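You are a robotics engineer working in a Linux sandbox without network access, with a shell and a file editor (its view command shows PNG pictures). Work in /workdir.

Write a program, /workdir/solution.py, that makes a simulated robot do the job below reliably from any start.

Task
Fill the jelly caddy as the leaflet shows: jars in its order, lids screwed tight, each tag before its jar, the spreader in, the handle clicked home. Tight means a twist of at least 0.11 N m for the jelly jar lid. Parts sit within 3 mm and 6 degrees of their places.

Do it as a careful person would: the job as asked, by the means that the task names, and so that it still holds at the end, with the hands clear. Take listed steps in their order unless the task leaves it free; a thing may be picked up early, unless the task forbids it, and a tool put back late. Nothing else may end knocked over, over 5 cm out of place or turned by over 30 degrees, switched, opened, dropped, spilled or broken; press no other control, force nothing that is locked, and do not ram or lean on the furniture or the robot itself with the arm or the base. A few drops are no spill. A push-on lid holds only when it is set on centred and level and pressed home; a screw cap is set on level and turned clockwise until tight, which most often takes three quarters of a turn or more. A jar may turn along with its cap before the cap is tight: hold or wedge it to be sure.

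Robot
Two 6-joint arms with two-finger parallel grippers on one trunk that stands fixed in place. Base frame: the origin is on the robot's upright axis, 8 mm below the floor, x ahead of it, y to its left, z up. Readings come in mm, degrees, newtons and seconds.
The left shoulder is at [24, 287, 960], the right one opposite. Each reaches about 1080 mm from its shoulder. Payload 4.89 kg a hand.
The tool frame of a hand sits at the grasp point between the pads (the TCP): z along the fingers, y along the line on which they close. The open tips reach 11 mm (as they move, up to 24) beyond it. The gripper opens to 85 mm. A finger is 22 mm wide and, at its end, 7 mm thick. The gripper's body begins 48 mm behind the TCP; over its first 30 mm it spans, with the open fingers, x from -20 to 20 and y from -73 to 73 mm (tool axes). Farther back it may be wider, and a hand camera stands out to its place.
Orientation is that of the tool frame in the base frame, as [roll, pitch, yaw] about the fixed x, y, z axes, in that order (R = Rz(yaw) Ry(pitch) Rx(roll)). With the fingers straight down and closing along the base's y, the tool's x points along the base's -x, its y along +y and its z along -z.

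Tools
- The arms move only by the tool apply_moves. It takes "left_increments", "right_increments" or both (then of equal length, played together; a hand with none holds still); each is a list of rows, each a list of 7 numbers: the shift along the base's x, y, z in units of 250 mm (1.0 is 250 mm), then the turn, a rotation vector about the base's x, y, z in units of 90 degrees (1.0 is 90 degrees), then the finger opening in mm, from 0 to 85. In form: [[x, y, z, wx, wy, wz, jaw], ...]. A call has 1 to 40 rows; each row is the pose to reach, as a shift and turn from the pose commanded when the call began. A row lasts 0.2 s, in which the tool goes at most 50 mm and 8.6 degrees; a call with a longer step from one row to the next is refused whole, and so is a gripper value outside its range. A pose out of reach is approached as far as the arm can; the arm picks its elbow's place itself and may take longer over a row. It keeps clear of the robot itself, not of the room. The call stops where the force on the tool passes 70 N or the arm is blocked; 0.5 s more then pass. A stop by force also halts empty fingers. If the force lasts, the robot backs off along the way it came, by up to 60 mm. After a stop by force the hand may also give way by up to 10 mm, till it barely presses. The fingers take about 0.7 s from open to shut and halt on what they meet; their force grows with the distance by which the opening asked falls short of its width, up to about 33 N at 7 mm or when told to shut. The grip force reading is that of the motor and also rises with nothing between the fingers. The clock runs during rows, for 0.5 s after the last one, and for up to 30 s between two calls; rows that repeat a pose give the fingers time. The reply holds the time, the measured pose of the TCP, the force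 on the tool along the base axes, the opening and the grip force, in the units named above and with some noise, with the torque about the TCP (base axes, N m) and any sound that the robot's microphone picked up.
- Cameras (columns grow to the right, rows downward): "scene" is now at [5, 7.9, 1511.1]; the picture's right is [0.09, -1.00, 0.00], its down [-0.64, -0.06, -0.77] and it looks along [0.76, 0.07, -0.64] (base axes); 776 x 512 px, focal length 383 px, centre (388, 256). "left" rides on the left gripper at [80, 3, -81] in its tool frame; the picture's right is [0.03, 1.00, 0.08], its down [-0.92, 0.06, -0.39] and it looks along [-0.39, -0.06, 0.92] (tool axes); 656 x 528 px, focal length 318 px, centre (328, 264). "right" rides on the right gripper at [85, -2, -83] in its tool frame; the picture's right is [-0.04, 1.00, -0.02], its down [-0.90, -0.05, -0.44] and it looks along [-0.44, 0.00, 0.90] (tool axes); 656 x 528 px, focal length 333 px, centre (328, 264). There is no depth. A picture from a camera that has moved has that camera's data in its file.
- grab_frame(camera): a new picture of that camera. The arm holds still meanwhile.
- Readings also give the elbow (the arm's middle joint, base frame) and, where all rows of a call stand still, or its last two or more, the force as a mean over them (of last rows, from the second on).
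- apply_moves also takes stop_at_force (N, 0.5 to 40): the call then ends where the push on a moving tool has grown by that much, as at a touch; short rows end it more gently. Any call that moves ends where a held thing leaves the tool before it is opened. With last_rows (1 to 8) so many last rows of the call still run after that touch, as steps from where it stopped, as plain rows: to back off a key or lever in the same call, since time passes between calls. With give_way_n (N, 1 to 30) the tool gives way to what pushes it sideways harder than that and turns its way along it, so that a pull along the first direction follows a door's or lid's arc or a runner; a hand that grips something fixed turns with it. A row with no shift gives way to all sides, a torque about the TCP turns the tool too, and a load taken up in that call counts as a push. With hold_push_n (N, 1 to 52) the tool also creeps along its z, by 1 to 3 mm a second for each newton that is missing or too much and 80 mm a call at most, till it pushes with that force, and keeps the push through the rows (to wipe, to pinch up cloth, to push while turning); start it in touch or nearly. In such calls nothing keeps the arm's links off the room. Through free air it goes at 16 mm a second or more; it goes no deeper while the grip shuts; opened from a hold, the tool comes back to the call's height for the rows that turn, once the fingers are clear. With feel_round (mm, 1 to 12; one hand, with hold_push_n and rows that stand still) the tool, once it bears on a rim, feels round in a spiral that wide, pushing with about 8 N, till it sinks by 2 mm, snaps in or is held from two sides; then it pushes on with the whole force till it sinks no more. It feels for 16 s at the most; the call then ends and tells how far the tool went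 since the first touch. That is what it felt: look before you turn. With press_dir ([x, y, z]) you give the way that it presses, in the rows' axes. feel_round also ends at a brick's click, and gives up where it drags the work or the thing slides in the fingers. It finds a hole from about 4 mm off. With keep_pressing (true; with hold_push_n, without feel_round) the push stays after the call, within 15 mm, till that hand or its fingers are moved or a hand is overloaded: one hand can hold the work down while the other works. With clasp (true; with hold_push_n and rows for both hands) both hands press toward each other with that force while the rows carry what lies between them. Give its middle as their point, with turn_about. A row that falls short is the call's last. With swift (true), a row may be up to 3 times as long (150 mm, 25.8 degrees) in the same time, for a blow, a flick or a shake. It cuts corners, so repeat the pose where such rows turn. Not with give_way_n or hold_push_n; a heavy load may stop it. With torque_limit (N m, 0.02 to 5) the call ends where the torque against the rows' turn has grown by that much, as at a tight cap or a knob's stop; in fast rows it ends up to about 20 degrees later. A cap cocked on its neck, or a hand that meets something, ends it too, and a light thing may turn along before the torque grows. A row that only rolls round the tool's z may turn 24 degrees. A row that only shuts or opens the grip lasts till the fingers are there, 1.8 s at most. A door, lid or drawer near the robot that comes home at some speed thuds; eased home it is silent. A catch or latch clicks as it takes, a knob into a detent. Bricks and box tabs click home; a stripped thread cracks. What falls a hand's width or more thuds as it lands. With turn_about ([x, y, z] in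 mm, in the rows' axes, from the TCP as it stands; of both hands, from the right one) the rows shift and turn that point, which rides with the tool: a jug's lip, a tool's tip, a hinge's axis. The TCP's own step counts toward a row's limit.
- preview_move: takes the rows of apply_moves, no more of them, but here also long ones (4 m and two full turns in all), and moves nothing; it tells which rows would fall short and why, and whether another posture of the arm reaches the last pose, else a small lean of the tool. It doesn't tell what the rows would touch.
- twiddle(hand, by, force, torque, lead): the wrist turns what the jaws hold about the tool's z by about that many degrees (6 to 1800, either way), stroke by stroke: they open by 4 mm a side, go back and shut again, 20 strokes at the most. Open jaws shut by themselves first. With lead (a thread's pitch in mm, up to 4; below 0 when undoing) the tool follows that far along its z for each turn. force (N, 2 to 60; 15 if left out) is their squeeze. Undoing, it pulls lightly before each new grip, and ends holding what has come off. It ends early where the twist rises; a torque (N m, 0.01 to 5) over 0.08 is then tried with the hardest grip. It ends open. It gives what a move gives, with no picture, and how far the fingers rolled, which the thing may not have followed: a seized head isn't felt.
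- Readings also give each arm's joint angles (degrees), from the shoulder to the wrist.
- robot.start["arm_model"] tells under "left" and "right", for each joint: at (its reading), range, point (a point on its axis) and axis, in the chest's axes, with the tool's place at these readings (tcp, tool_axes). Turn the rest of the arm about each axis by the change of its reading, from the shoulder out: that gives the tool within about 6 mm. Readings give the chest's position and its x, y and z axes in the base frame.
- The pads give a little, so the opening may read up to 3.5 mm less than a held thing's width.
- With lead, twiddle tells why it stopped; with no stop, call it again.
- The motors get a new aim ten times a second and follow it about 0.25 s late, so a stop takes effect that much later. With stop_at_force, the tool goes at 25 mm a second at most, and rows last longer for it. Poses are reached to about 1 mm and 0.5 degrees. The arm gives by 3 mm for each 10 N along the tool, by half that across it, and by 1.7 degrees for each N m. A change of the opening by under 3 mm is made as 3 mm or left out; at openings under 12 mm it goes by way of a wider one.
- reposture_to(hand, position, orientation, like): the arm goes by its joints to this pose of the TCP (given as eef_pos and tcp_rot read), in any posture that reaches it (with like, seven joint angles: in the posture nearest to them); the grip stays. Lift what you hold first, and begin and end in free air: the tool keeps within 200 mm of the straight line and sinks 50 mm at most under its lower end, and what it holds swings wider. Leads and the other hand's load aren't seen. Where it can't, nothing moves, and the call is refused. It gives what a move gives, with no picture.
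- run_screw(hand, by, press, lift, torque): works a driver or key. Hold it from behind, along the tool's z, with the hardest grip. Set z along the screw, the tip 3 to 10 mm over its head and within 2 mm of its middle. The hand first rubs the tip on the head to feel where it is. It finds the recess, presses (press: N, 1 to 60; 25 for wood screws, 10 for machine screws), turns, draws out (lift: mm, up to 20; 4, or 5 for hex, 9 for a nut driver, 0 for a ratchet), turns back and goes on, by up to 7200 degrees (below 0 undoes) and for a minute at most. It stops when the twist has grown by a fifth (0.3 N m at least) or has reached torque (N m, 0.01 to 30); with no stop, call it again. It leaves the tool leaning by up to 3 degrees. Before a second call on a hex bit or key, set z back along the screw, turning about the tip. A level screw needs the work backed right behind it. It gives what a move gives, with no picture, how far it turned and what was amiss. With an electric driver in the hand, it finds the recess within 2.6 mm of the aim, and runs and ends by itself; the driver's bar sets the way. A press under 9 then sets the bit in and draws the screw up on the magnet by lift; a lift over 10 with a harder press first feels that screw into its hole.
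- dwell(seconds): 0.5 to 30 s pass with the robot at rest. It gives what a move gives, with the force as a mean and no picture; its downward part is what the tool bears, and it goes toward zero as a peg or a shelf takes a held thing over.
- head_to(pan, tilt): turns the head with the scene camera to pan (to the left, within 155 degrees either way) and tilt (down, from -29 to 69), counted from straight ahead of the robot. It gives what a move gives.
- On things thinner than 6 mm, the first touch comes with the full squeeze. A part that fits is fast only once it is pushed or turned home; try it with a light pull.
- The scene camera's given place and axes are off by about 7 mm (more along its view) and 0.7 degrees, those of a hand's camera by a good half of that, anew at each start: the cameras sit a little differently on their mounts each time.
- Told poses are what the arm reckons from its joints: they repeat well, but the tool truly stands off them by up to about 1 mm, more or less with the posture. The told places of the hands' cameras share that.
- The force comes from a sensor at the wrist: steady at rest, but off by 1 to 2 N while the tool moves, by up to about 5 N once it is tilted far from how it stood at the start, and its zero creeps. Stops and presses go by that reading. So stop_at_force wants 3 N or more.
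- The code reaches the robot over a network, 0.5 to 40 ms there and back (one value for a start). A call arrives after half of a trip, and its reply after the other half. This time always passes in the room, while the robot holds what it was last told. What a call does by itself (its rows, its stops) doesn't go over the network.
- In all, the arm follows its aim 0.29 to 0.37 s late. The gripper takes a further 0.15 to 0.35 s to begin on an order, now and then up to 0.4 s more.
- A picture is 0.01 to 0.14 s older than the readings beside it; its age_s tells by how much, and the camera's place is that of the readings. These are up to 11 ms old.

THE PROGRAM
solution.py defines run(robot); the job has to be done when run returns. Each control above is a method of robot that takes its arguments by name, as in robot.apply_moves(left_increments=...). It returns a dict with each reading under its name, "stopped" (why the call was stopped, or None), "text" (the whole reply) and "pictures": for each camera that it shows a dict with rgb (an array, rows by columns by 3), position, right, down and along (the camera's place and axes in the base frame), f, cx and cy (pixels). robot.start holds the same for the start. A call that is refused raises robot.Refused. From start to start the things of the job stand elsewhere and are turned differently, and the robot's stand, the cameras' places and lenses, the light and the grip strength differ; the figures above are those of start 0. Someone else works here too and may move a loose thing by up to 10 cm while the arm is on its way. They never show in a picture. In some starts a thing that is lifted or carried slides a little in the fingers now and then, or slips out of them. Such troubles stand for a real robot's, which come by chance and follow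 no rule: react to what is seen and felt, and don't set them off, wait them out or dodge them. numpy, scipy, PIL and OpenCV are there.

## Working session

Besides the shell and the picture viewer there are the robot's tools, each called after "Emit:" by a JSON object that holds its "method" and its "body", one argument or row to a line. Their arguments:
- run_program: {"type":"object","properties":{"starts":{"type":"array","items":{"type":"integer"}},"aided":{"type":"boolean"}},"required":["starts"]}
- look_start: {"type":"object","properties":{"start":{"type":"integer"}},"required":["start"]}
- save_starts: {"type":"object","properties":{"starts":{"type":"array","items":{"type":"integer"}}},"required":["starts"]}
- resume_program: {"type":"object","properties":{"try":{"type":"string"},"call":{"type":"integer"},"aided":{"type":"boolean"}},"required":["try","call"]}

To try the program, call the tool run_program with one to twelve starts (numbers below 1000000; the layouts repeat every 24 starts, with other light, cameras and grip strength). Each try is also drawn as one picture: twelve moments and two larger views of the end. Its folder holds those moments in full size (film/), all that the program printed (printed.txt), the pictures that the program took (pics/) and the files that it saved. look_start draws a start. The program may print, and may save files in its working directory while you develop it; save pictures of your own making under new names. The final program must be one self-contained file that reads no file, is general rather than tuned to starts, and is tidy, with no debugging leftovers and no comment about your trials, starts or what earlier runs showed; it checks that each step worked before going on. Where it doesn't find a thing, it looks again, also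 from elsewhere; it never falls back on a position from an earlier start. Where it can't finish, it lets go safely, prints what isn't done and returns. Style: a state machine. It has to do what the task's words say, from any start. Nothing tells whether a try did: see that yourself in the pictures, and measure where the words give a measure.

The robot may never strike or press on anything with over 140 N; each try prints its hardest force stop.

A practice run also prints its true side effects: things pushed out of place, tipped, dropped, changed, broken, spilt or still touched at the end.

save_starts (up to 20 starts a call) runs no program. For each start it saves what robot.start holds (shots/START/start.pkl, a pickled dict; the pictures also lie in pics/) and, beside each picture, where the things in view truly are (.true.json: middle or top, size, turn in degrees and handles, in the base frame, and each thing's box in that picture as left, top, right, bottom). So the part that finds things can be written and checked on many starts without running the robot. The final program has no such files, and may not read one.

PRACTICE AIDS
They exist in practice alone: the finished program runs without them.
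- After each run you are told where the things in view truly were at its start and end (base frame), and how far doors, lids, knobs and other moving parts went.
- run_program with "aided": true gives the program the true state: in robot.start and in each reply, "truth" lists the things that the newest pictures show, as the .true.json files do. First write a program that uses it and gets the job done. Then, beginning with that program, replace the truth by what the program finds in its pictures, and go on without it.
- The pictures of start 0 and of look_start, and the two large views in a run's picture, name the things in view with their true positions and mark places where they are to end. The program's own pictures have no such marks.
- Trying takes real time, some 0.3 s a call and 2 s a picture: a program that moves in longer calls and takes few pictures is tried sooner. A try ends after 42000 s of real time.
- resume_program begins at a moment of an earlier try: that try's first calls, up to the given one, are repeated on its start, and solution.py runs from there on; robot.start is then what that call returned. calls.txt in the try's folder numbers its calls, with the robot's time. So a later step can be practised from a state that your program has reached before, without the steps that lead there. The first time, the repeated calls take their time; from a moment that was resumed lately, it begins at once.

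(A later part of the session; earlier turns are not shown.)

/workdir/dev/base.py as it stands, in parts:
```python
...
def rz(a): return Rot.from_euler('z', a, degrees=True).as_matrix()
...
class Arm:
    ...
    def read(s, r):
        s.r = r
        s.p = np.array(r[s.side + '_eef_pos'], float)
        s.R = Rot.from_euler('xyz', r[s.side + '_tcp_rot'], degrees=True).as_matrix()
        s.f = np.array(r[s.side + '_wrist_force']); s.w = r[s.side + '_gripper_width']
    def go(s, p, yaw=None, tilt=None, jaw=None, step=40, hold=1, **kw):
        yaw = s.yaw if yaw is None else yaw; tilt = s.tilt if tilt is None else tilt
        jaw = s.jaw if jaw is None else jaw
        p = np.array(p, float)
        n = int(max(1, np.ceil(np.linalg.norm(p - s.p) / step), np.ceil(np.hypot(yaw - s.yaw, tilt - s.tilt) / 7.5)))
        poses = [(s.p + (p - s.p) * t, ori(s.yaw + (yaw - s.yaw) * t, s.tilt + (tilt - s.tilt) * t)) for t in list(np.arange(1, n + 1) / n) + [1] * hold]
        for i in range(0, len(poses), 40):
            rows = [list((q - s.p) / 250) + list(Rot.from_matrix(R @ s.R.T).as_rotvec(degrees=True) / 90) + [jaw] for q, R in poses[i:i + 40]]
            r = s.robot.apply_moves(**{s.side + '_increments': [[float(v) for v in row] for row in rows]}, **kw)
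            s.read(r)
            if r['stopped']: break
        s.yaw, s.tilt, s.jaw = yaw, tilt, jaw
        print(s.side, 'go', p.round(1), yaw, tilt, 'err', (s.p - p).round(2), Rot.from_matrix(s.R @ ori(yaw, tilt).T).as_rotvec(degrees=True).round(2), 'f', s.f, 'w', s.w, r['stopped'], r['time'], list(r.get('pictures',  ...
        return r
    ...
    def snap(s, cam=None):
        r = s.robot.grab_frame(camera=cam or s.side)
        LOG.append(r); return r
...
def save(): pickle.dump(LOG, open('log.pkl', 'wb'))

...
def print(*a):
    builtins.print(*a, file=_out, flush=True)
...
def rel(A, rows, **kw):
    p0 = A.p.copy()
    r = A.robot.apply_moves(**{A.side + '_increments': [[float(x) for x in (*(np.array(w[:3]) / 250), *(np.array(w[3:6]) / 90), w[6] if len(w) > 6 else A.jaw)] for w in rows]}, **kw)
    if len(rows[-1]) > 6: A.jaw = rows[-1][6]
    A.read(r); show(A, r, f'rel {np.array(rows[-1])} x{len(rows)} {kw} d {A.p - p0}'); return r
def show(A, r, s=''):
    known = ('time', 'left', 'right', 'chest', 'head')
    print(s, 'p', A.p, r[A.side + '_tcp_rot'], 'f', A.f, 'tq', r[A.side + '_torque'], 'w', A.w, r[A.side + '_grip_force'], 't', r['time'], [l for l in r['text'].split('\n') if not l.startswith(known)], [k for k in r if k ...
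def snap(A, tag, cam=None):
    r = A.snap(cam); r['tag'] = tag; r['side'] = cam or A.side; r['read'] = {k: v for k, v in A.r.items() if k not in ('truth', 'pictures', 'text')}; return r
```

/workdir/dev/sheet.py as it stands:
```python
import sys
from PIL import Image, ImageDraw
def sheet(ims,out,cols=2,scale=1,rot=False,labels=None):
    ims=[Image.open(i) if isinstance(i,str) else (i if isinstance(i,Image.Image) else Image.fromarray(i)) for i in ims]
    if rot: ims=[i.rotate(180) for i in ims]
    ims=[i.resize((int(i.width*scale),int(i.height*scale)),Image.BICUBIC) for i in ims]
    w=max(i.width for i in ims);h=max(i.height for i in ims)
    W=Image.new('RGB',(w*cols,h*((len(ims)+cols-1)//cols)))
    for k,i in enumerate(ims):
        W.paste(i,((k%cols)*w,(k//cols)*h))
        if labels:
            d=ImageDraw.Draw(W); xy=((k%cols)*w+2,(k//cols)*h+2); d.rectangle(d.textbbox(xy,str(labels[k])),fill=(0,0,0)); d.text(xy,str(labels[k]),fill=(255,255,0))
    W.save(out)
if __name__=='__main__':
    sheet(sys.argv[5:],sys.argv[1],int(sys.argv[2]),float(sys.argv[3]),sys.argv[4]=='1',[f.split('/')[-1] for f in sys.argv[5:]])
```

View /workdir/v/a.png

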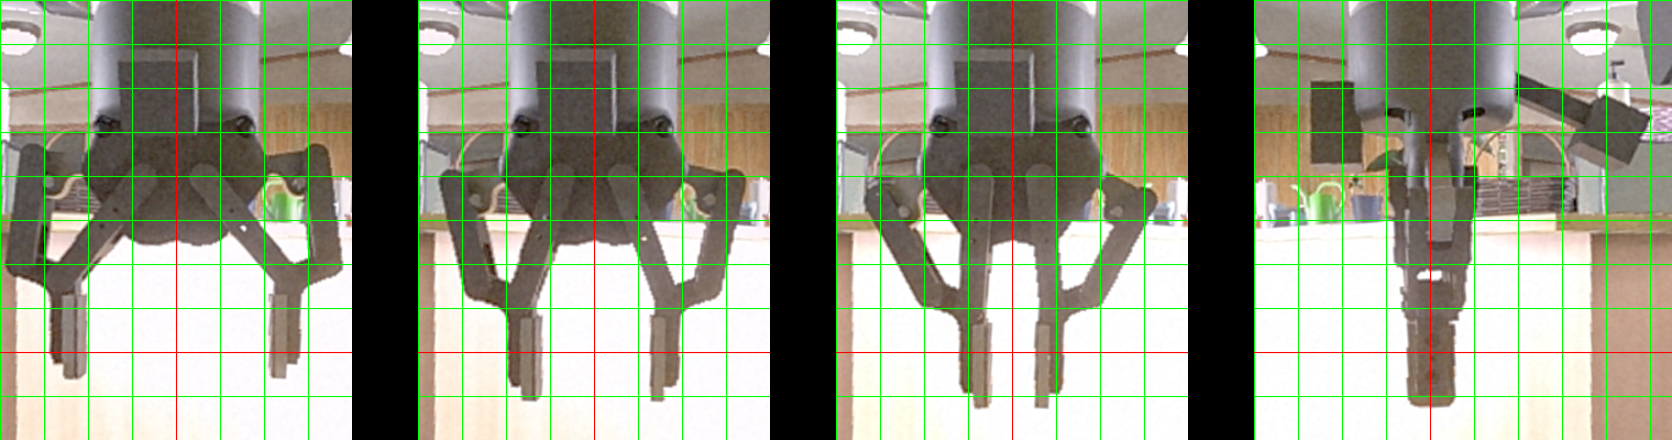

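```bash
cd /workdir; python3 - <<'E'
import re
s=open('dev/base.py').read()
s=s.replace("        print(s.side, 'go',","        if r['stopped'] and not kw: print(s.side, 'go',")
s=s.replace("[l for l in r['text'].split('\\n') if not l.startswith(known)], [k for k in r if k not in A.robot.start and 'allow' not in k])","[l[:200].replace('the force on the tool changed by as much as was asked; the commanded pose now lies on the row\\'s line, as far along as the tool got','touch') for l in r['text'].split('\\n') if not l.startswith(known)], [k for k in r if k not in A.robot.start and 'allow' not in k and 'mean' not in k])")
open('dev/base.py','w').write(s)
E
cat dev/base.py - > solution.py <<'E'

def run(robot):
    L, R = Arm(robot, 'left'), Arm(robot, 'right')
    Z = [0] * 6
    C = np.array([823.75, 6.1, 753.5]); Y = -91.36; S = .983
    def W(x, y, z): return C + rz(Y) @ [x, y, z]
    def loc(p): return rz(Y).T @ (p - C)
    try:
        R.go([685, -233, 900], 101, jaw=20)
        R.go([685, -233, 784], step=15)
        rel(R, [Z + [0]] * 2)
        R.go([685, -233, 860], step=10)
        x0, y0 = 130 * S, -41.1 * S; h = 784 - 739
        R.go(W(x0, y0, 100), Y + 180)
        R.go(W(x0, y0, h + 4), step=10); snap(R, 'above')
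        for dx, dy in [(0, 0), (.5, 0), (-.5, 0), (1, 0), (-1, 0), (1.6, 0), (-1.6, 0), (0, .5), (0, -.5), (0, 1), (0, -1), (0, 1.6), (0, -1.6)]:
            R.go(W(x0 + dx, y0 + dy, h + 4), hold=2); a = loc(R.p) - [x0, y0, h]
            r = R.go(W(x0 + dx, y0 + dy, h - 7), step=1.5, stop_at_force=6)
            print('tag', dx, dy, a, loc(R.p) - [x0, y0, h], bool(r['stopped']), R.f)
            R.go(W(x0 + dx, y0 + dy, h + 4), step=3)
        snap(R, 'after')
        for dx, dy in [(1.8, 1.8), (-1.8, 1.5)]:
            R.go(W(x0 + dx, y0 + dy, h + 1.5), hold=2)
            rel(R, [Z] * 2, hold_push_n=8, feel_round=4); print('   ', loc(R.p) - [x0, y0, h]); snap(R, 'felt')
            rel(R, [[0, 0, 3 * k, 0, 0, 0] for k in range(1, 10)])
        R.go(W(x0, y0, h + 1.5), hold=2)
        rel(R, [Z] * 2, hold_push_n=8, feel_round=4); rel(R, [Z + [20]] * 2)
        R.go(W(x0, y0, 150)); R.go([650, -450, 1000], 0)
        L.go([709, 123, 900], 5 - 30, jaw=65); L.go([709, 123, 783], step=15); snap(L, 'jar_at')
        rel(L, [Z + [0]] * 2); snap(L, 'jar_shut')
        L.go([709, 123, 860], step=15); x0, y0, h = -65 * S, 0, 50
        L.go(W(x0, y0, 107), Y + 60 + 0); L.go(W(x0, y0, h + 4), step=10); snap(L, 'jar_above')
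        for dx, dy in [(0, 0), (.6, 0), (-.6, 0), (1.2, 0), (-1.2, 0), (0, .6), (0, -.6), (0, 1.2), (0, -1.2), (2, 0), (-2, 0)]:
            L.go(W(x0 + dx, y0 + dy, h + 4), hold=2); a = loc(L.p) - [x0, y0, h]
            r = L.go(W(x0 + dx, y0 + dy, h - 7), step=1.5, stop_at_force=6)
            print('jar', dx, dy, a, loc(L.p) - [x0, y0, h], bool(r['stopped']), L.f)
            L.go(W(x0 + dx, y0 + dy, h + 4), step=3)
        snap(L, 'jar_after')
        L.go(W(x0 + 2, y0 + 1.5, h + 1.5), hold=2)
        rel(L, [Z] * 2, hold_push_n=8, feel_round=4); print('   ', loc(L.p) - [x0, y0, h]); snap(L, 'jar_felt')
        rel(L, [Z + [56]] * 2); L.go(W(x0, y0, 150), step=15); T = snap(L, 'jar_in')
        L.go([746, 441, 900], 0, jaw=62); L.go([746, 441, 758], step=15); snap(L, 'lid_at')
        rel(L, [Z + [0]] * 2); L.go([746, 441, 900], step=15); snap(L, 'lid_held')
        L.go(W(x0, y0, 150), 125); L.go(W(x0, y0, 85), step=15); snap(L, 'lid_above')
        rel(L, [[0, 0, -k * 1, 0, 0, 0] for k in range(1, 31)], stop_at_force=5); print('   ', loc(L.p) - [x0, y0, 0])
        for i in range(7):
            rel(L, [[0, 0, 0, 0, 0, -5 * k] for k in range(1, 10)], hold_push_n=6, torque_limit=.2); print('   ', loc(L.p) - [x0, y0, 0])
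        snap(L, 'lid_turned')
    finally:
        save()
E
cat > dev/show.py <<'E'
import pickle,sys,glob
sys.path.insert(0,'/workdir/dev')
from sheet import sheet
d=sorted(glob.glob('/workdir/runs/*'))[-1]
L=pickle.load(open(d+'/log.pkl','rb'))
L=[r for r in L if r.get('tag') in sys.argv[2:]]
sheet([r['pictures'][r['side']]['rgb'] for r in L],'/workdir/v/a.png',3,float(sys.argv[1]),True,[r['tag'] for r in L])
E
```

```text
(no output)
```

Emit:
{"method": "run_program", "body": {
  "starts": [0],
  "aided": true
}}

```text
start 0: the program ran to its end; ended at 236 s after 127 calls; force stops 0; side effects: jc lid4 is still touched; picture: runs/006_start0/film.png
truly, at the start (base frame, mm): jelly caddy middle [821.0, 6.0, 744.0], turned -91.0 degrees; grape jelly jar middle [709.0, 123.0, 763.0], turned 5.0 degrees; grape tag middle [738.0, -280.0, 756.0], turned -79.0 degrees; cherry jelly jar middle [666.0, 62.0, 763.0], turned -179.0 degrees; cherry tag middle [685.0, -233.0, 756.0], turned -79.0 degrees; peach jelly jar middle [859.0, 255.0, 763.0], turned -69.0 degrees; peach tag middle [727.0, -224.0, 756.0], turned -79.0 degrees; lemon jelly jar middle [826.0, 487.0, 763.0], turned -63.0 degrees; lemon tag middle [696.0, -288.0, 756.0], turned 101.0 degrees; mint tag middle [707.0, -343.0, 756.0], turned -79.0 degrees; wooden spreader middle [748.0, -335.0, 782.0], turned 101.0 degrees; jelly jar lid middle [838.0, -236.0, 739.0], turned 167.0 degrees; jelly jar lid middle [679.0, -125.0, 739.0], turned -109.0 degrees; jelly jar lid middle [849.0, -429.0, 739.0], turned -15.0 degrees; jelly jar lid middle [746.0, 441.0, 739.0], turned 54.0 degrees; jelly jar lid middle [977.0, 319.0, 739.0], turned 37.0 degrees
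truly, at the end (base frame, mm): jelly caddy middle [824.0, 13.0, 744.0], turned -93.0 degrees; grape jelly jar middle [827.0, 70.0, 784.0], turned -13.0 degrees; grape tag middle [738.0, -280.0, 756.0], turned -79.0 degrees; cherry jelly jar middle [666.0, 62.0, 763.0], turned -179.0 degrees; cherry tag middle [780.0, -113.0, 758.0], turned -92.0 degrees; peach jelly jar middle [859.0, 255.0, 763.0], turned -69.0 degrees; peach tag middle [727.0, -224.0, 756.0], turned -79.0 degrees; lemon tag middle [696.0, -288.0, 756.0], turned 101.0 degrees; mint tag middle [707.0, -343.0, 756.0], turned -79.0 degrees; wooden spreader middle [748.0, -335.0, 782.0], turned 101.0 degrees; jelly jar lid middle [838.0, -236.0, 739.0], turned 167.0 degrees; jelly jar lid middle [679.0, -125.0, 739.0], turned -109.0 degrees; jelly jar lid middle [849.0, -429.0, 739.0], turned -15.0 degrees; jelly jar lid middle [827.0, 70.0, 812.0], turned -136.0 degrees; caddy handle middle [958.0, 70.0, 797.0], turned -81.0 degrees; tag holder middle [717.0, -284.0, 741.0], turned -79.0 degrees
```

```bash
cd /workdir; d=$(ls -d runs/* | tail -1); cat $d/out.txt | sed 's/  */ /g' | cut -c1-430; python3 dev/show.py .8 above jar_shut jar_above jar_in lid_held lid_turned
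```

```text
rel [0 0 0 0 0 0 0] x2 {} d [0. 0. 0.] p [ 685.3 -232.9 783.8] [-179.7, 0.2, -78.9] f [-0.5 0. -0.3] tq [0.0, -0.06, 0.02] w 4.9 30.0 t 7.6 [] []
tag 0 0 [ 0.21 -0.02 3.9 ] [-0.2 0.27 -6.6 ] False [-0.4 0.5 -0.9]
tag 0.5 0 [ 1.01 -0. 3.7 ] [ 0.6 0.19 -6.9 ] False [-0.2 0.8 -0.4]
tag -0.5 0 [-0.59 -0.14 4.1 ] [-1.09 -0.25 -7.3 ] False [-0.9 -0.1 0.4]
tag 1 0 [1.21 0. 3.8 ] [0.9 0.19 0.4 ] True [0.1 0.4 1. ]
tag -1 0 [-1.1 0.15 3.8 ] [-1.1 0.05 -7.6 ] False [-0.4 1.2 0.5]
tag 1.6 0 [ 2.12 -0.68 4.4 ] [1.9 0.02 0.1 ] True [-0.3 0.2 0.4]
tag -1.6 0 [-1.99 -0.27 3.8 ] [-1.11 0.45 -1.4 ] True [-0.5 0. -0.5]
tag 0 0.5 [-0.29 -0.33 4. ] [-0.12 1.07 -6.7 ] False [0.2 0.9 0.1]
tag 0 -0.5 [ 0.32 -0.82 4.2 ] [-0.38 -0.84 -7.4 ] False [-1. 0.1 0.4]
tag 0 1 [0.39 0.78 4.9 ] [0.67 1.59 0.4 ] True [-0.3 0.5 0.2]
tag 0 -1 [ 0.82 -0.71 4.6 ] [-0.16 -1.33 -7.2 ] False [-0.3 0.2 -0.3]
tag 0 1.6 [0.07 1.57 4.5 ] [-0.03 1.47 0.5 ] True [0.5 0.3 0.1]
tag 0 -1.6 [ 0.34 -1.62 4.2 ] [ 0.34 -1.52 -7.2 ] False [0.3 0. 0.1]
rel [0 0 0 0 0 0] x2 {'hold_push_n': 8, 'feel_round': 4} d [ -3.6 2.5 -14.8] p [ 778.4 -120.3 785.5] [179.7, 0.0, -91.1] f [-0.3 -0.2 1.1] tq [0.04, -0.05, 0.01] w 4.9 30.0 t 87.5 ['the right tool went since the first touch: [-3.9, 2.3, -13.3]', 'stopped in row 2 (right hand): it sank and bears again, or is held from two sides; the commanded pose is now the measured one'] ['the right tool went since the first touch', 'stopped 
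 [ -0.35 -1.94 -13. ]
rel [ 0 0 27 0 0 0] x9 {} d [-0.1 0.1 26.8] p [ 778.3 -120.2 812.3] [179.7, 0.0, -91.1] f [-0.6 0.4 -0.5] tq [-0.07, -0.1, -0.02] w 4.9 30.5 t 90.0 [] []
rel [0 0 0 0 0 0] x2 {'hold_push_n': 8, 'feel_round': 4} d [ -4.1 0.5 -15.1] p [ 778.1 -118.5 785. ] [-179.8, 0.0, -91.7] f [0.4 1. 0.4] tq [-0.14, 0.07, 0.01] w 4.9 29.9 t 98.9 ['the right tool went since the first touch: [-4.3, 0.4, -13.4]', 'stopped in row 2 (right hand): it sank and bears again, or is held from two sides; the commanded pose is now the measured one'] ['the right tool went since the first touch', 'stopped in
 [ -2.14 -2.28 -13.5 ]
rel [ 0 0 27 0 0 0] x9 {} d [ 0.1 -0.1 27.2] p [ 778.2 -118.6 812.2] [-179.8, 0.1, -91.7] f [ 0. 0.5 -0.6] tq [-0.07, 0.0, -0.02] w 4.9 30.3 t 101.4 [] []
rel [0 0 0 0 0 0] x2 {'hold_push_n': 8, 'feel_round': 4} d [ -2.6 1.3 -14.7] p [ 777.6 -119.2 784.9] [179.9, 0.4, -91.2] f [ 0.1 -0.2 0.7] tq [0.0, 0.05, 0.01] w 4.9 30.3 t 109.9 ['the right tool went since the first touch: [-3.1, 1.1, -13.3]', 'stopped in row 2 (right hand): it sank and bears again, or is held from two sides; the commanded pose is now the measured one'] ['the right tool went since the first touch', 'stopped i
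rel [ 0 0 0 0 0 0 20] x2 {} d [0. 0. 0.] p [ 777.6 -119.2 784.9] [179.9, 0.4, -91.2] f [ 0.3 -0.1 0.1] tq [0.01, 0.05, 0.0] w 20.0 0.0 t 111.3 [] []
rel [0 0 0 0 0 0 0] x2 {} d [0. 0. 0.] p [709. 122.7 783. ] [179.9, -0.1, 155.0] f [ 0.4 0.2 -0.4] tq [-0.01, 0.04, 0.01] w 43.2 32.5 t 122.7 [] []
jar 0 0 [0.57 0.15 3.8 ] [0.77 0.25 0.1 ] True [0.9 1. 0.6]
jar 0.6 0 [ 0.38 -0.06 4.5 ] [0.87 0.35 0.1 ] True [0.5 0.7 0. ]
jar -0.6 0 [-0.83 0.11 4.2 ] [-1.02 0.01 0.2 ] True [ 0.8 0.7 -0.2]
jar 1.2 0 [ 1.48 -0.13 3.2 ] [1.47 0.27 0.2 ] True [ 0.7 0.3 -0.3]
jar -1.2 0 [-1.52 -0. 3.8 ] [-1.32 -0.2 0.2 ] True [ 0.2 0. -0.1]
jar 0 0.6 [-0.24 0.83 3.7 ] [-0.24 0.53 0.3 ] True [0.3 0.2 0.3]
jar 0 -0.6 [ 0.69 -0.65 3.7 ] [ 0.69 -0.55 0. ] True [0.2 0.5 0.3]
jar 0 1.2 [0.15 1.34 4.5 ] [0.24 1.54 0.3 ] True [0.1 0. 0.3]
jar 0 -1.2 [-0.6 -0.88 4.1 ] [-0.39 -1.28 0.1 ] True [0.2 0.4 0.1]
jar 2 0 [ 1.38 -0.03 4. ] [1.68 0.07 0.2 ] True [ 0.1 -0.3 0.6]
jar -2 0 [-1.82 -0.21 3.8 ] [-1.92 -0.31 0.2 ] True [-0.1 0.5 0.4]
rel [0 0 0 0 0 0] x2 {'hold_push_n': 8, 'feel_round': 4} d [ 0.2 0.3 -1.3] p [826.8 68.2 803.6] [-180.0, -0.1, 148.9] f [1.4 1.1 6.4] tq [0.01, 0.1, -0.04] w 43.2 32.9 t 195.4 ['the left tool went since the first touch: [0.3, 0.5, -0.1]'] ['the left tool went since the first touch']
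 [1.74 1.58 0.1 ]
rel [ 0 0 0 0 0 0 56] x2 {} d [0.1 0.1 0.1] p [826.9 68.3 803.7] [-179.9, -0.1, 149.0] f [-0.2 0.3 -0.2] tq [-0.06, -0.03, -0.01] w 56.3 0.0 t 197.3 [] []
rel [0 0 0 0 0 0 0] x2 {} d [0. 0. 0.2] p [746.4 440.9 758.1] [179.7, 0.3, -179.8] f [0.4 0.7 0. ] tq [-0.11, 0.03, 0.01] w 40.9 32.4 t 208.0 [] []
rel [ 0 0 -30 0 0 0] x30 {'stop_at_force': 5} d [-0.1 0.1 -4.1] p [825.5 70.1 834.6] [-179.9, -0.2, -54.7] f [ 0.6 0.3 -0.1] tq [-0.05, 0.12, 0.01] w 40.9 32.7 t 218.7 ['stopped in row 6 (left hand): touch'] ['stopped in row 6 (left hand)']
 [-0.13 0.23 81.1 ]
rel [ 0 0 0 0 0 -45] x9 {'hold_push_n': 6, 'torque_limit': 0.2} d [ 0.3 -0.4 -0.5] p [825.8 69.7 834.1] [-179.3, -0.2, -99.6] f [ 1.8 -1.6 7. ] tq [-0.05, 0.01, 0.05] w 40.9 32.8 t 221.1 [] []
 [ 0.26 0.54 80.6 ]
rel [ 0 0 0 0 0 -45] x9 {'hold_push_n': 6, 'torque_limit': 0.2} d [ 0.8 -0.6 -0.8] p [826.6 69.1 833.3] [-179.3, 0.1, -144.7] f [ 2.9 -2.3 4.4] tq [-0.13, 0.02, 0.03] w 40.9 32.9 t 223.8 [] []
 [ 0.85 1.35 79.8 ]
rel [ 0 0 0 0 0 -45] x9 {'hold_push_n': 6, 'torque_limit': 0.2} d [-0.5 -0.6 -0.4] p [826.1 68.5 832.9] [-179.6, 0.6, 170.4] f [ 2. -2. 6.3] tq [-0.22, -0.03, 0.04] w 40.9 33.0 t 226.2 [] []
 [ 1.46 0.87 79.4 ]
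rel [ 0 0 0 0 0 -45] x9 {'hold_push_n': 6, 'torque_limit': 0.2} d [-0.3 0. -0.4] p [825.8 68.5 832.5] [180.0, 0.5, 125.5] f [ 2. -2. 5.6] tq [-0.21, 0.05, 0.03] w 40.9 32.0 t 228.7 [] []
 [ 1.46 0.57 79. ]
rel [ 0 0 0 0 0 -45] x9 {'hold_push_n': 6, 'torque_limit': 0.2} d [ 0.1 0.5 -0.7] p [825.9 69. 831.8] [179.9, 0.4, 80.2] f [ 0.4 -1.7 5.5] tq [-0.08, 0.11, 0.04] w 40.9 32.1 t 231.1 [] []
 [ 0.96 0.66 78.3 ]
rel [ 0 0 0 0 0 -45] x9 {'hold_push_n': 6, 'torque_limit': 0.2} d [ 0.3 0.4 -0.3] p [826.2 69.4 831.5] [179.8, -0.2, 35.2] f [ 1.9 -0.2 4.5] tq [-0.11, -0.13, 0.03] w 40.9 32.9 t 233.6 [] []
 [ 0.55 0.95 78. ]
rel [ 0 0 0 0 0 -45] x9 {'hold_push_n': 6, 'torque_limit': 0.2} d [-0.1 0.7 -0.2] p [826.1 70.1 831.3] [-179.8, -0.2, -9.7] f [2.1 0.6 5. ] tq [-0.23, -0.03, 0.02] w 40.9 32.5 t 236.0 [] []
 [-0.14 0.83 77.8 ]
```

View /workdir/v/a.png

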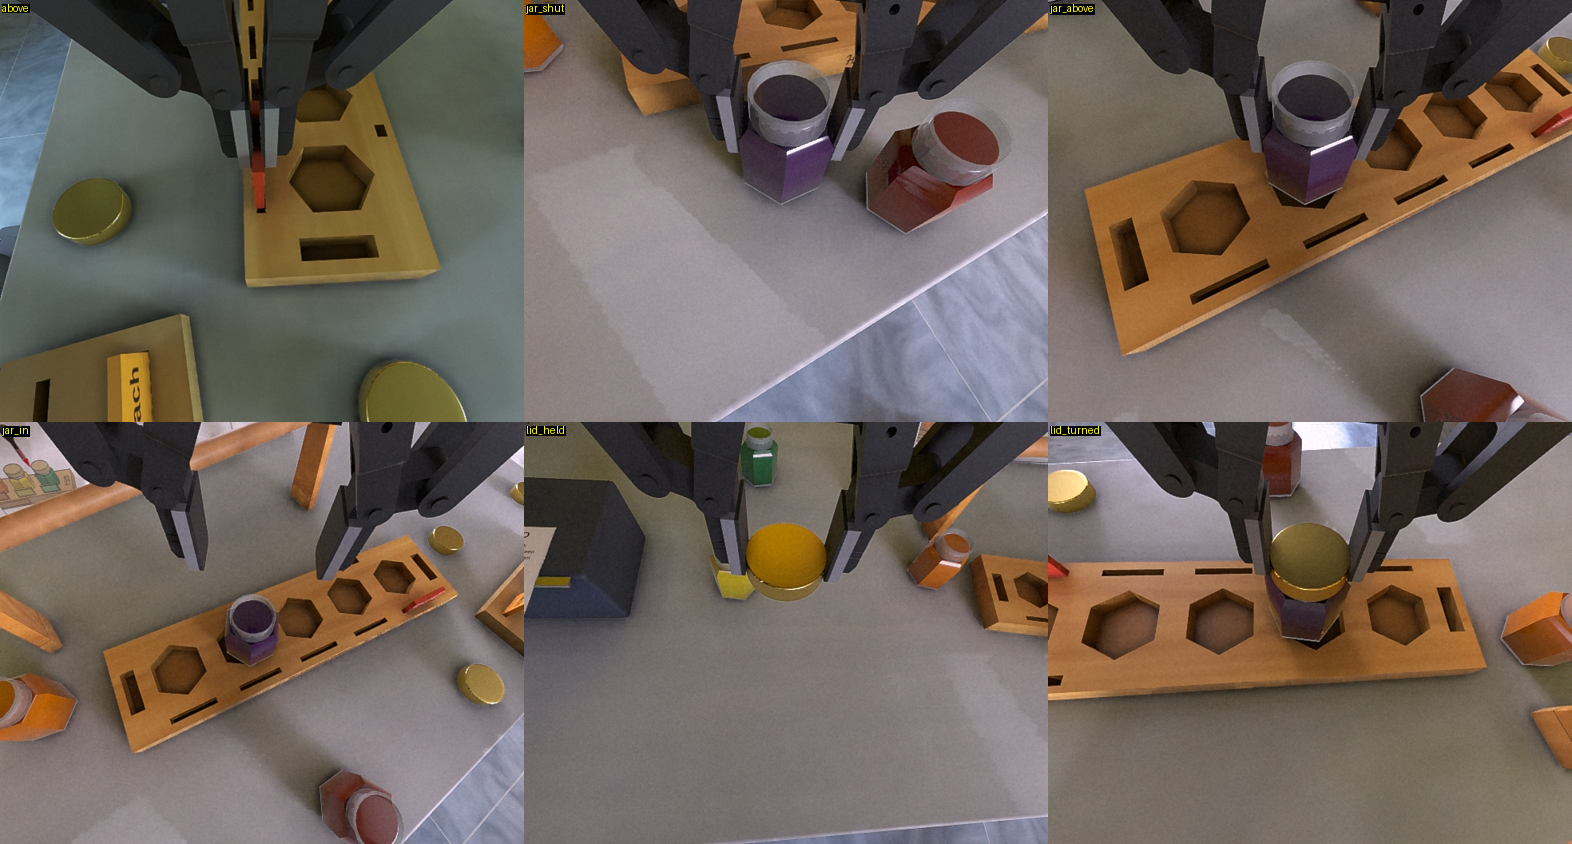

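```bash
cd /workdir; python3 - <<'E'
import pickle
L=pickle.load(open('runs/006_start0/log.pkl','rb'))
print([t for t in L[-1]['truth'] if 'handle' in t['name'] or 'holder' in t['name']])
print({t['name'] for r in L for t in r['truth']})
s=open('dev/base.py').read()
s=s.replace(", [k for k in r if k not in A.robot.start and 'allow' not in k and 'mean' not in k])",")").replace("r[A.side + '_tcp_rot'], 'f'","'f'").replace("f'rel {np.array(rows[-1])} x{len(rows)} {kw} d {A.p - p0}'","f'rel {np.array(rows[-1])}'")
open('dev/base.py','w').write(s)
E
cat dev/base.py - > solution.py <<'E'

def run(robot):
    L, R = Arm(robot, 'left'), Arm(robot, 'right')
    Z = [0] * 6
    C = np.array([823.75, 6.1, 753.5]); Y = -91.36; S = .983
    def W(x, y, z): return C + rz(Y) @ [x, y, z]
    def loc(p): return rz(Y).T @ (p - C)
    try:
        L.go([709, 123, 900], 5 - 30, jaw=65); L.go([709, 123, 783], step=15); snap(L, 'jar_at')
        rel(L, [Z + [0]] * 2)
        L.go([709, 123, 860], step=15); x0, y0, h = -65 * S, 0, 50; rel(L, [Z] * 3)
        L.go(W(x0, y0, 107), Y + 60 + 0); L.go(W(x0, y0, h + 4), step=10); snap(L, 'jar_above')
        for dx, dy in [(0, 0), (.8, 0), (-.8, 0), (0, .8), (0, -.8), (1.6, 0), (-1.6, 0), (0, 1.6), (0, -1.6)]:
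            L.go(W(x0 + dx, y0 + dy, h + 4), hold=2); a = loc(L.p) - [x0, y0, h]
            r = L.go(W(x0 + dx, y0 + dy, h - 7), step=1.5, stop_at_force=6)
            print('jar', dx, dy, a, loc(L.p) - [x0, y0, h], bool(r['stopped']))
            L.go(W(x0 + dx, y0 + dy, h + 4), step=3)
        L.go(W(x0, y0, h + 2), hold=2); L.go(W(x0, y0, h - 20), step=1.5, stop_at_force=6); print('   ', loc(L.p) - [x0, y0, h])
        if loc(L.p)[2] - h > -5: rel(L, [Z] * 2, hold_push_n=8, feel_round=3)
        x0, y0, _ = loc(L.p)
        rel(L, [Z + [56]] * 2); L.go(W(x0, y0, 150), step=15); T = snap(L, 'jar_in')
        L.go([746, 441, 900], 0, jaw=62); L.go([746, 441, 758], step=15); snap(L, 'lid_at')
        rel(L, [Z + [0]] * 2); L.go([746, 441, 900], step=15)
        L.go(W(x0, y0, 150), 140); L.go(W(x0, y0, 60), step=15); snap(L, 'lid_above')
        rel(L, [[0, 0, -k * 1, 0, 0, 0] for k in range(1, 31)], stop_at_force=5)
        rel(L, [[0, 0, 0, 0, 0, -10 * k] for k in range(1, 28)], hold_push_n=5, torque_limit=.2)
        rel(L, [Z + [50]] * 1); rel(L, [[0, 0, 0, 0, 0, 15 * k] for k in range(1, 19)]); rel(L, [Z + [0]] * 1)
        n = 0
        for i in range(12):
            r = rel(L, [[0, 0, 0, 0, 0, -4 * k] for k in range(1, 7)], hold_push_n=5, torque_limit=.2)
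            if r['stopped'] or abs(r['left_torque'][2]) > .15: n += 1; rel(L, [Z] * 2)
            if n == 2: break
        T = snap(L, 'lid_turned'); print([(t['name'], t['centre'], t['yaw']) for t in T['truth'] if abs(t['centre'][0] - 825) < 8])
        rel(L, [Z + [50]] * 1); rel(L, [[0, 0, 20 * k, 0, 0, 0] for k in range(1, 8)]); L.yaw = (L.r['left_tcp_rot'][2]) % 360 - 180
        L.go([650, 350, 1000], 0)
        R.go([748, -335, 900], 101, jaw=20); R.go([748, -335, 822], step=15); rel(R, [Z + [0]] * 2); R.go([748, -335, 920], step=15); snap(R, 'spr_held')
        x0, y0, h = 97.5 * S, 37.3 * S, 822 - 739
        R.go(W(x0, y0, h + 70), Y + 180); R.go(W(x0, y0, h + 3), step=15); snap(R, 'spr_above'); R.go(W(x0, y0, h - 20), step=1.5, stop_at_force=6); print('   ', loc(R.p) - [x0, y0, h])
        if loc(R.p)[2] - h > -5: rel(R, [Z] * 2, hold_push_n=8, feel_round=3)
        rel(R, [Z + [20]] * 1); R.go(W(x0, y0, 200)); R.go([650, -400, 1000], 0)
        L.go([900, 200, 1000], -81, 28, jaw=50); L.go([958, 70, 930]); snap(L, 'h_over'); L.go([958, 70, 852], step=15); rel(L, [Z + [0]] * 2)
        L.go([958, 70, 975], step=15); rel(L, [Z] * 3); snap(L, 'h_held'); x0, y0, h = 0, -3, 852 - 733
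        L.go(W(x0, y0, 975 - 753.5), Y, step=15); L.go(W(x0, y0, h + 3), step=15); snap(L, 'h_above'); snap(R, 'h_above2')
        L.go(W(x0, y0, h - 20), step=1.5, stop_at_force=6); print('   ', loc(L.p) - [x0, y0, h])
        for i in range(9):
            rel(L, [[0, 0, -1, 0, 0, 0], [0, 0, -2, 0, 0, 0], [0, 0, -2, 0, 0, 0], [0, 0, -2, 0, 0, 0]])
        T = snap(L, 'h_in'); print([t for t in T['truth'] if 'caddy' in t['name']]); snap(R, 'h_in2')
        rel(L, [Z + [50]] * 1); L.go(W(0, 0, 220))
    finally:
        save()
E
```

```text
[{'name': 'caddy handle', 'centre': [958.0, 70.0, 797.0], 'size': [351.0, 38.0, 127.0], 'yaw': -81.0, 'tilt': 0, 'foot_top_z': [733.0, 860.0]}]
{'cherry tag', 'grape tag', 'peach jelly jar', 'jelly caddy', 'mint tag', 'caddy handle', 'jelly jar lid', 'cherry jelly jar', 'peach tag', 'wooden spreader', 'grape jelly jar', 'tag holder', 'mint jelly jar', 'lemon jelly jar', 'lemon tag'}
```

Emit:
{"method": "run_program", "body": {
  "starts": [0],
  "aided": true
}}

```text
start 0: the program ran to its end; ended at 196 s after 109 calls; force stops 0; side effects: none; picture: runs/007_start0/film.png
truly, at the start (base frame, mm): jelly caddy middle [821.0, 6.0, 744.0], turned -91.0 degrees; grape jelly jar middle [709.0, 123.0, 763.0], turned 5.0 degrees; grape tag middle [738.0, -280.0, 756.0], turned -79.0 degrees; cherry jelly jar middle [666.0, 62.0, 763.0], turned -179.0 degrees; cherry tag middle [685.0, -233.0, 756.0], turned -79.0 degrees; peach jelly jar middle [859.0, 255.0, 763.0], turned -69.0 degrees; peach tag middle [727.0, -224.0, 756.0], turned -79.0 degrees; lemon jelly jar middle [826.0, 487.0, 763.0], turned -63.0 degrees; lemon tag middle [696.0, -288.0, 756.0], turned 101.0 degrees; mint tag middle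 [707.0, -343.0, 756.0], turned -79.0 degrees; wooden spreader middle [748.0, -335.0, 782.0], turned 101.0 degrees; jelly jar lid middle [838.0, -236.0, 739.0], turned 167.0 degrees; jelly jar lid middle [679.0, -125.0, 739.0], turned -109.0 degrees; jelly jar lid middle [849.0, -429.0, 739.0], turned -15.0 degrees; jelly jar lid middle [746.0, 441.0, 739.0], turned 54.0 degrees; jelly jar lid middle [977.0, 319.0, 739.0], turned 37.0 degrees
truly, at the end (base frame, mm): jelly caddy middle [797.0, 13.0, 744.0], turned -112.0 degrees; grape jelly jar middle [823.0, 71.0, 771.0], turned -53.0 degrees; grape tag middle [738.0, -280.0, 756.0], turned -79.0 degrees; cherry jelly jar middle [666.0, 62.0, 763.0], turned -179.0 degrees; cherry tag middle [685.0, -233.0, 756.0], turned -79.0 degrees; peach jelly jar middle [859.0, 255.0, 763.0], turned -69.0 degrees; peach tag middle [727.0, -225.0, 756.0], turned -79.0 degrees; lemon tag middle [696.0, -288.0, 756.0], turned 101.0 degrees; mint tag middle [707.0, -343.0, 756.0], turned -79.0 degrees; wooden spreader middle [858.0, -91.0, 777.0], turned 89.0 degrees; jelly jar lid middle [838.0, -236.0, 739.0], turned 167.0 degrees; jelly jar lid middle [666.0, -118.0, 739.0], turned -107.0 degrees; jelly jar lid middle [849.0, -429.0, 739.0], turned -15.0 degrees; jelly jar lid middle [823.0, 71.0, 799.0], turned -150.0 degrees; jelly jar lid middle [977.0, 319.0, 739.0], turned 37.0 degrees; caddy handle middle [820.0, 10.0, 807.0], turned -91.0 degrees
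```

```bash
cd /workdir; d=$(ls -d runs/* | tail -1); cat $d/out.txt | sed 's/  */ /g' | cut -c1-430; python3 dev/show.py .8 spr_above h_over h_above h_above2 h_in lid_turned
```

```text
rel [0 0 0 0 0 0 0] p [709.1 122.8 783. ] f [0.2 0.3 1. ] tq [-0.03, 0.04, 0.01] w 43.2 33.1 t 6.7 []
rel [0 0 0 0 0 0] p [708.8 122.8 859.5] f [ 0.3 0.1 -1.8] tq [-0.03, 0.04, -0.02] w 43.2 32.3 t 10.0 []
jar 0 0 [-0.53 0.12 4. ] [-0.24 0.53 0.4 ] True
jar 0.8 0 [ 0.79 -0.55 3.6 ] [ 0.98 -0.04 0.2 ] True
jar -0.8 0 [-0.42 -0.08 3.8 ] [-0.32 -0.27 0.2 ] True
jar 0 0.8 [0.15 0.94 4.3 ] [0.05 0.94 0.2 ] True
jar 0 -0.8 [ 0.2 -1.16 3.4 ] [-0.3 -0.97 0.2 ] True
jar 1.6 0 [1.68 0.07 4.2 ] [1.57 0.47 0.1 ] True
jar -1.6 0 [-1.83 0.09 4.6 ] [-1.63 0.39 0.1 ] True
jar 0 1.6 [0.23 1.84 4. ] [0.23 2.04 0.2 ] True
jar 0 -1.6 [ 0.12 -1.86 3.8 ] [-0.29 -1.57 0.1 ] True
 [0.56 0.65 0.3 ]
rel [0 0 0 0 0 0] p [822.9 69.1 803.5] f [ 4.1 -0.7 7.6] tq [-0.17, -0.06, 0.02] w 43.2 33.0 t 73.4 ['the left tool went since the first touch: [-2.9, -0.6, -0.2]']
rel [ 0 0 0 0 0 0 56] p [822.9 69.1 803.5] f [0.4 0.1 0.3] tq [-0.02, 0.04, -0.02] w 56.3 0.1 t 75.7 []
rel [0 0 0 0 0 0 0] p [746.2 441.3 758.6] f [0.7 0.4 0.2] tq [-0.05, 0.1, 0.02] w 40.9 32.4 t 85.3 []
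rel [ 0 0 -30 0 0 0] p [824.1 68. 821.2] f [ 0.3 -2.3 2.8] tq [0.0, 0.08, 0.02] w 40.3 33.0 t 97.5 ['stopped in row 11 (left hand): touch']
rel [ 0 0 0 0 0 -270] p [822.4 69.5 814.8] f [ 0.3 0.3 -3.3] tq [-0.01, 0.08, -0.04] w 40.3 32.7 t 99.4 ['stopped in row 7 (left hand): the torque grew by the amount asked; the commanded pose is now the measured one']
rel [ 0 0 0 0 0 0 50] p [822.5 69.4 817.1] f [ 0.5 0.5 -0.4] tq [-0.05, 0.07, 0.0] w 49.9 0.0 t 100.7 []
rel [ 0 0 0 0 0 270] p [823.3 71.3 817. ] f [ 0.8 0.4 -0.4] tq [-0.05, 0.11, -0.01] w 49.9 0.0 t 102.3 []
rel [0 0 0 0 0 0 0] p [823.2 71.2 817.1] f [ 0.4 0.2 -0.2] tq [-0.04, 0.05, -0.01] w 40.3 32.4 t 104.6 []
rel [ 0 0 0 0 0 -24] p [823.2 71. 816.8] f [-1.3 0.2 5.4] tq [0.03, 0.04, 0.03] w 40.3 33.0 t 106.5 []
rel [ 0 0 0 0 0 -24] p [823.1 71. 816.6] f [-1.4 0.5 5.3] tq [0.01, 0.03, 0.02] w 40.3 32.6 t 108.3 []
rel [ 0 0 0 0 0 -24] p [823.1 70.9 816.5] f [-1.2 1. 5.2] tq [-0.04, 0.06, 0.03] w 40.3 32.2 t 110.2 []
rel [ 0 0 0 0 0 -24] p [823. 70.9 816.3] f [-1. 0.3 3.3] tq [0.04, 0.01, 0.02] w 40.3 32.5 t 112.0 []
rel [ 0 0 0 0 0 -24] p [822.9 71. 816. ] f [-0.9 1.7 5.5] tq [-0.13, 0.08, 0.04] w 40.3 32.3 t 113.9 []
rel [ 0 0 0 0 0 -24] p [822.9 71.2 815.6] f [-1.1 0.7 5.5] tq [0.01, 0.06, 0.03] w 40.3 32.2 t 115.7 []
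rel [ 0 0 0 0 0 -24] p [822.9 71.3 815.3] f [-0.8 1. 4.9] tq [-0.04, 0.09, 0.01] w 40.3 32.3 t 117.6 []
rel [ 0 0 0 0 0 -24] p [823. 71.4 815.1] f [-1.3 0.9 5.2] tq [-0.02, 0.03, 0.02] w 40.3 32.1 t 119.4 []
rel [ 0 0 0 0 0 -24] p [823. 71.4 814.6] f [-0.5 0.8 3.6] tq [-0.05, 0.06, 0.03] w 40.3 32.4 t 121.3 []
rel [ 0 0 0 0 0 -24] p [823.2 71.4 814.4] f [-0.1 0.6 4. ] tq [-0.02, 0.09, 0.03] w 40.3 32.4 t 123.1 []
rel [ 0 0 0 0 0 -24] p [823.3 71.4 814.1] f [-1.1 0.6 5.9] tq [0.01, 0.06, 0.04] w 40.3 33.0 t 125.0 []
rel [ 0 0 0 0 0 -24] p [823.5 71.5 814.2] f [-0.2 0.7 3.6] tq [-0.04, 0.09, 0.03] w 40.3 32.8 t 126.8 []
[('grape jelly jar', [823.0, 71.0, 771.0], -53.0), ('lemon jelly jar', [826.0, 487.0, 763.0], -63.0), ('jelly jar lid', [823.0, 71.0, 799.0], -149.0)]
rel [ 0 0 0 0 0 0 50] p [823.4 71.6 814.1] f [ 0.4 0.6 -0.4] tq [-0.06, 0.05, 0.01] w 50.5 0.1 t 128.5 []
rel [ 0 0 140 0 0 0] p [823.1 71.3 951. ] f [ 0.4 0.1 -0.5] tq [-0.03, 0.07, -0.02] w 50.5 0.2 t 130.6 []
rel [0 0 0 0 0 0 0] p [ 748.4 -334.9 822.7] f [0.3 0.7 0.4] tq [-0.12, 0.04, 0.01] w 5.5 31.5 t 142.4 []
 [ 0.02 -0.33 -19.3 ]
rel [ 0 0 0 0 0 0 20] p [857.8 -90.6 817.2] f [0.1 0.9 0.8] tq [-0.13, 0.02, 0.01] w 20.0 0.0 t 154.1 []
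rel [0 0 0 0 0 0 0] p [960.3 69.8 852.6] f [0.3 0.3 1. ] tq [-0.12, -0.04, 0.01] w 16.8 32.8 t 167.8 []
rel [0 0 0 0 0 0] p [956.9 70.5 919.5] f [ 0.5 -0.4 -1.7] tq [0.02, 0.06, -0.05] w 16.8 32.8 t 170.9 []
 [ -0.03 -0.15 -10.6 ]
rel [ 0 0 -2 0 0 0] p [820.6 6.2 861.9] f [-0.9 0.1 4.3] tq [0.13, 0.03, 0.0] w 16.8 32.9 t 180.9 []
rel [ 0 0 -2 0 0 0] p [820.6 6.3 861.9] f [-1.4 0.2 7.6] tq [0.09, 0.05, 0.0] w 16.8 33.3 t 182.3 []
rel [ 0 0 -2 0 0 0] p [820.6 6.3 861.8] f [-2.1 0.2 11.4] tq [0.06, 0.09, 0.01] w 16.8 32.7 t 183.8 []
rel [ 0 0 -2 0 0 0] p [820.7 6.3 861.8] f [-2.7 0. 14.5] tq [0.01, 0.11, 0.01] w 16.8 32.8 t 185.2 []
rel [ 0 0 -2 0 0 0] p [821.2 6.2 861.9] f [-3. 0.4 17.9] tq [-0.08, 0.09, -0.01] w 16.8 32.6 t 186.7 []
rel [ 0 0 -2 0 0 0] p [821.6 6.2 861.8] f [-2.7 0.8 21.1] tq [-0.11, 0.05, -0.04] w 16.8 33.1 t 188.1 []
rel [ 0 0 -2 0 0 0] p [821.7 5.9 861.7] f [-3.3 0.6 24.4] tq [-0.14, 0.01, 0.0] w 16.8 32.7 t 189.6 []
rel [ 0 0 -2 0 0 0] p [822.1 6.1 860.7] f [-3. 0.8 26.5] tq [-0.16, 0.04, -0.03] w 16.5 33.3 t 191.0 []
rel [ 0 0 -2 0 0 0] p [822.5 6. 858.9] f [-3.6 0.3 26.1] tq [-0.12, -0.06, 0.02] w 16.5 32.1 t 192.5 []
[{'name': 'jelly caddy', 'centre': [797.0, 13.0, 744.0], 'size': [366.0, 94.0, 21.0], 'yaw': -112.0, 'tilt': 0, 'foot_top_z': [733.0, 754.0]}, {'name': 'caddy handle', 'centre': [821.0, 9.0, 808.0], 'size': [351.0, 38.0, 127.0], 'yaw': -91.0, 'tilt': 4, 'foot_top_z': [733.0, 882.0]}]
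rel [ 0 0 0 0 0 0 50] p [823.6 6.3 858.9] f [-0.5 0. -0.1] tq [0.02, -0.05, 0.04] w 49.9 0.0 t 194.9 []
```

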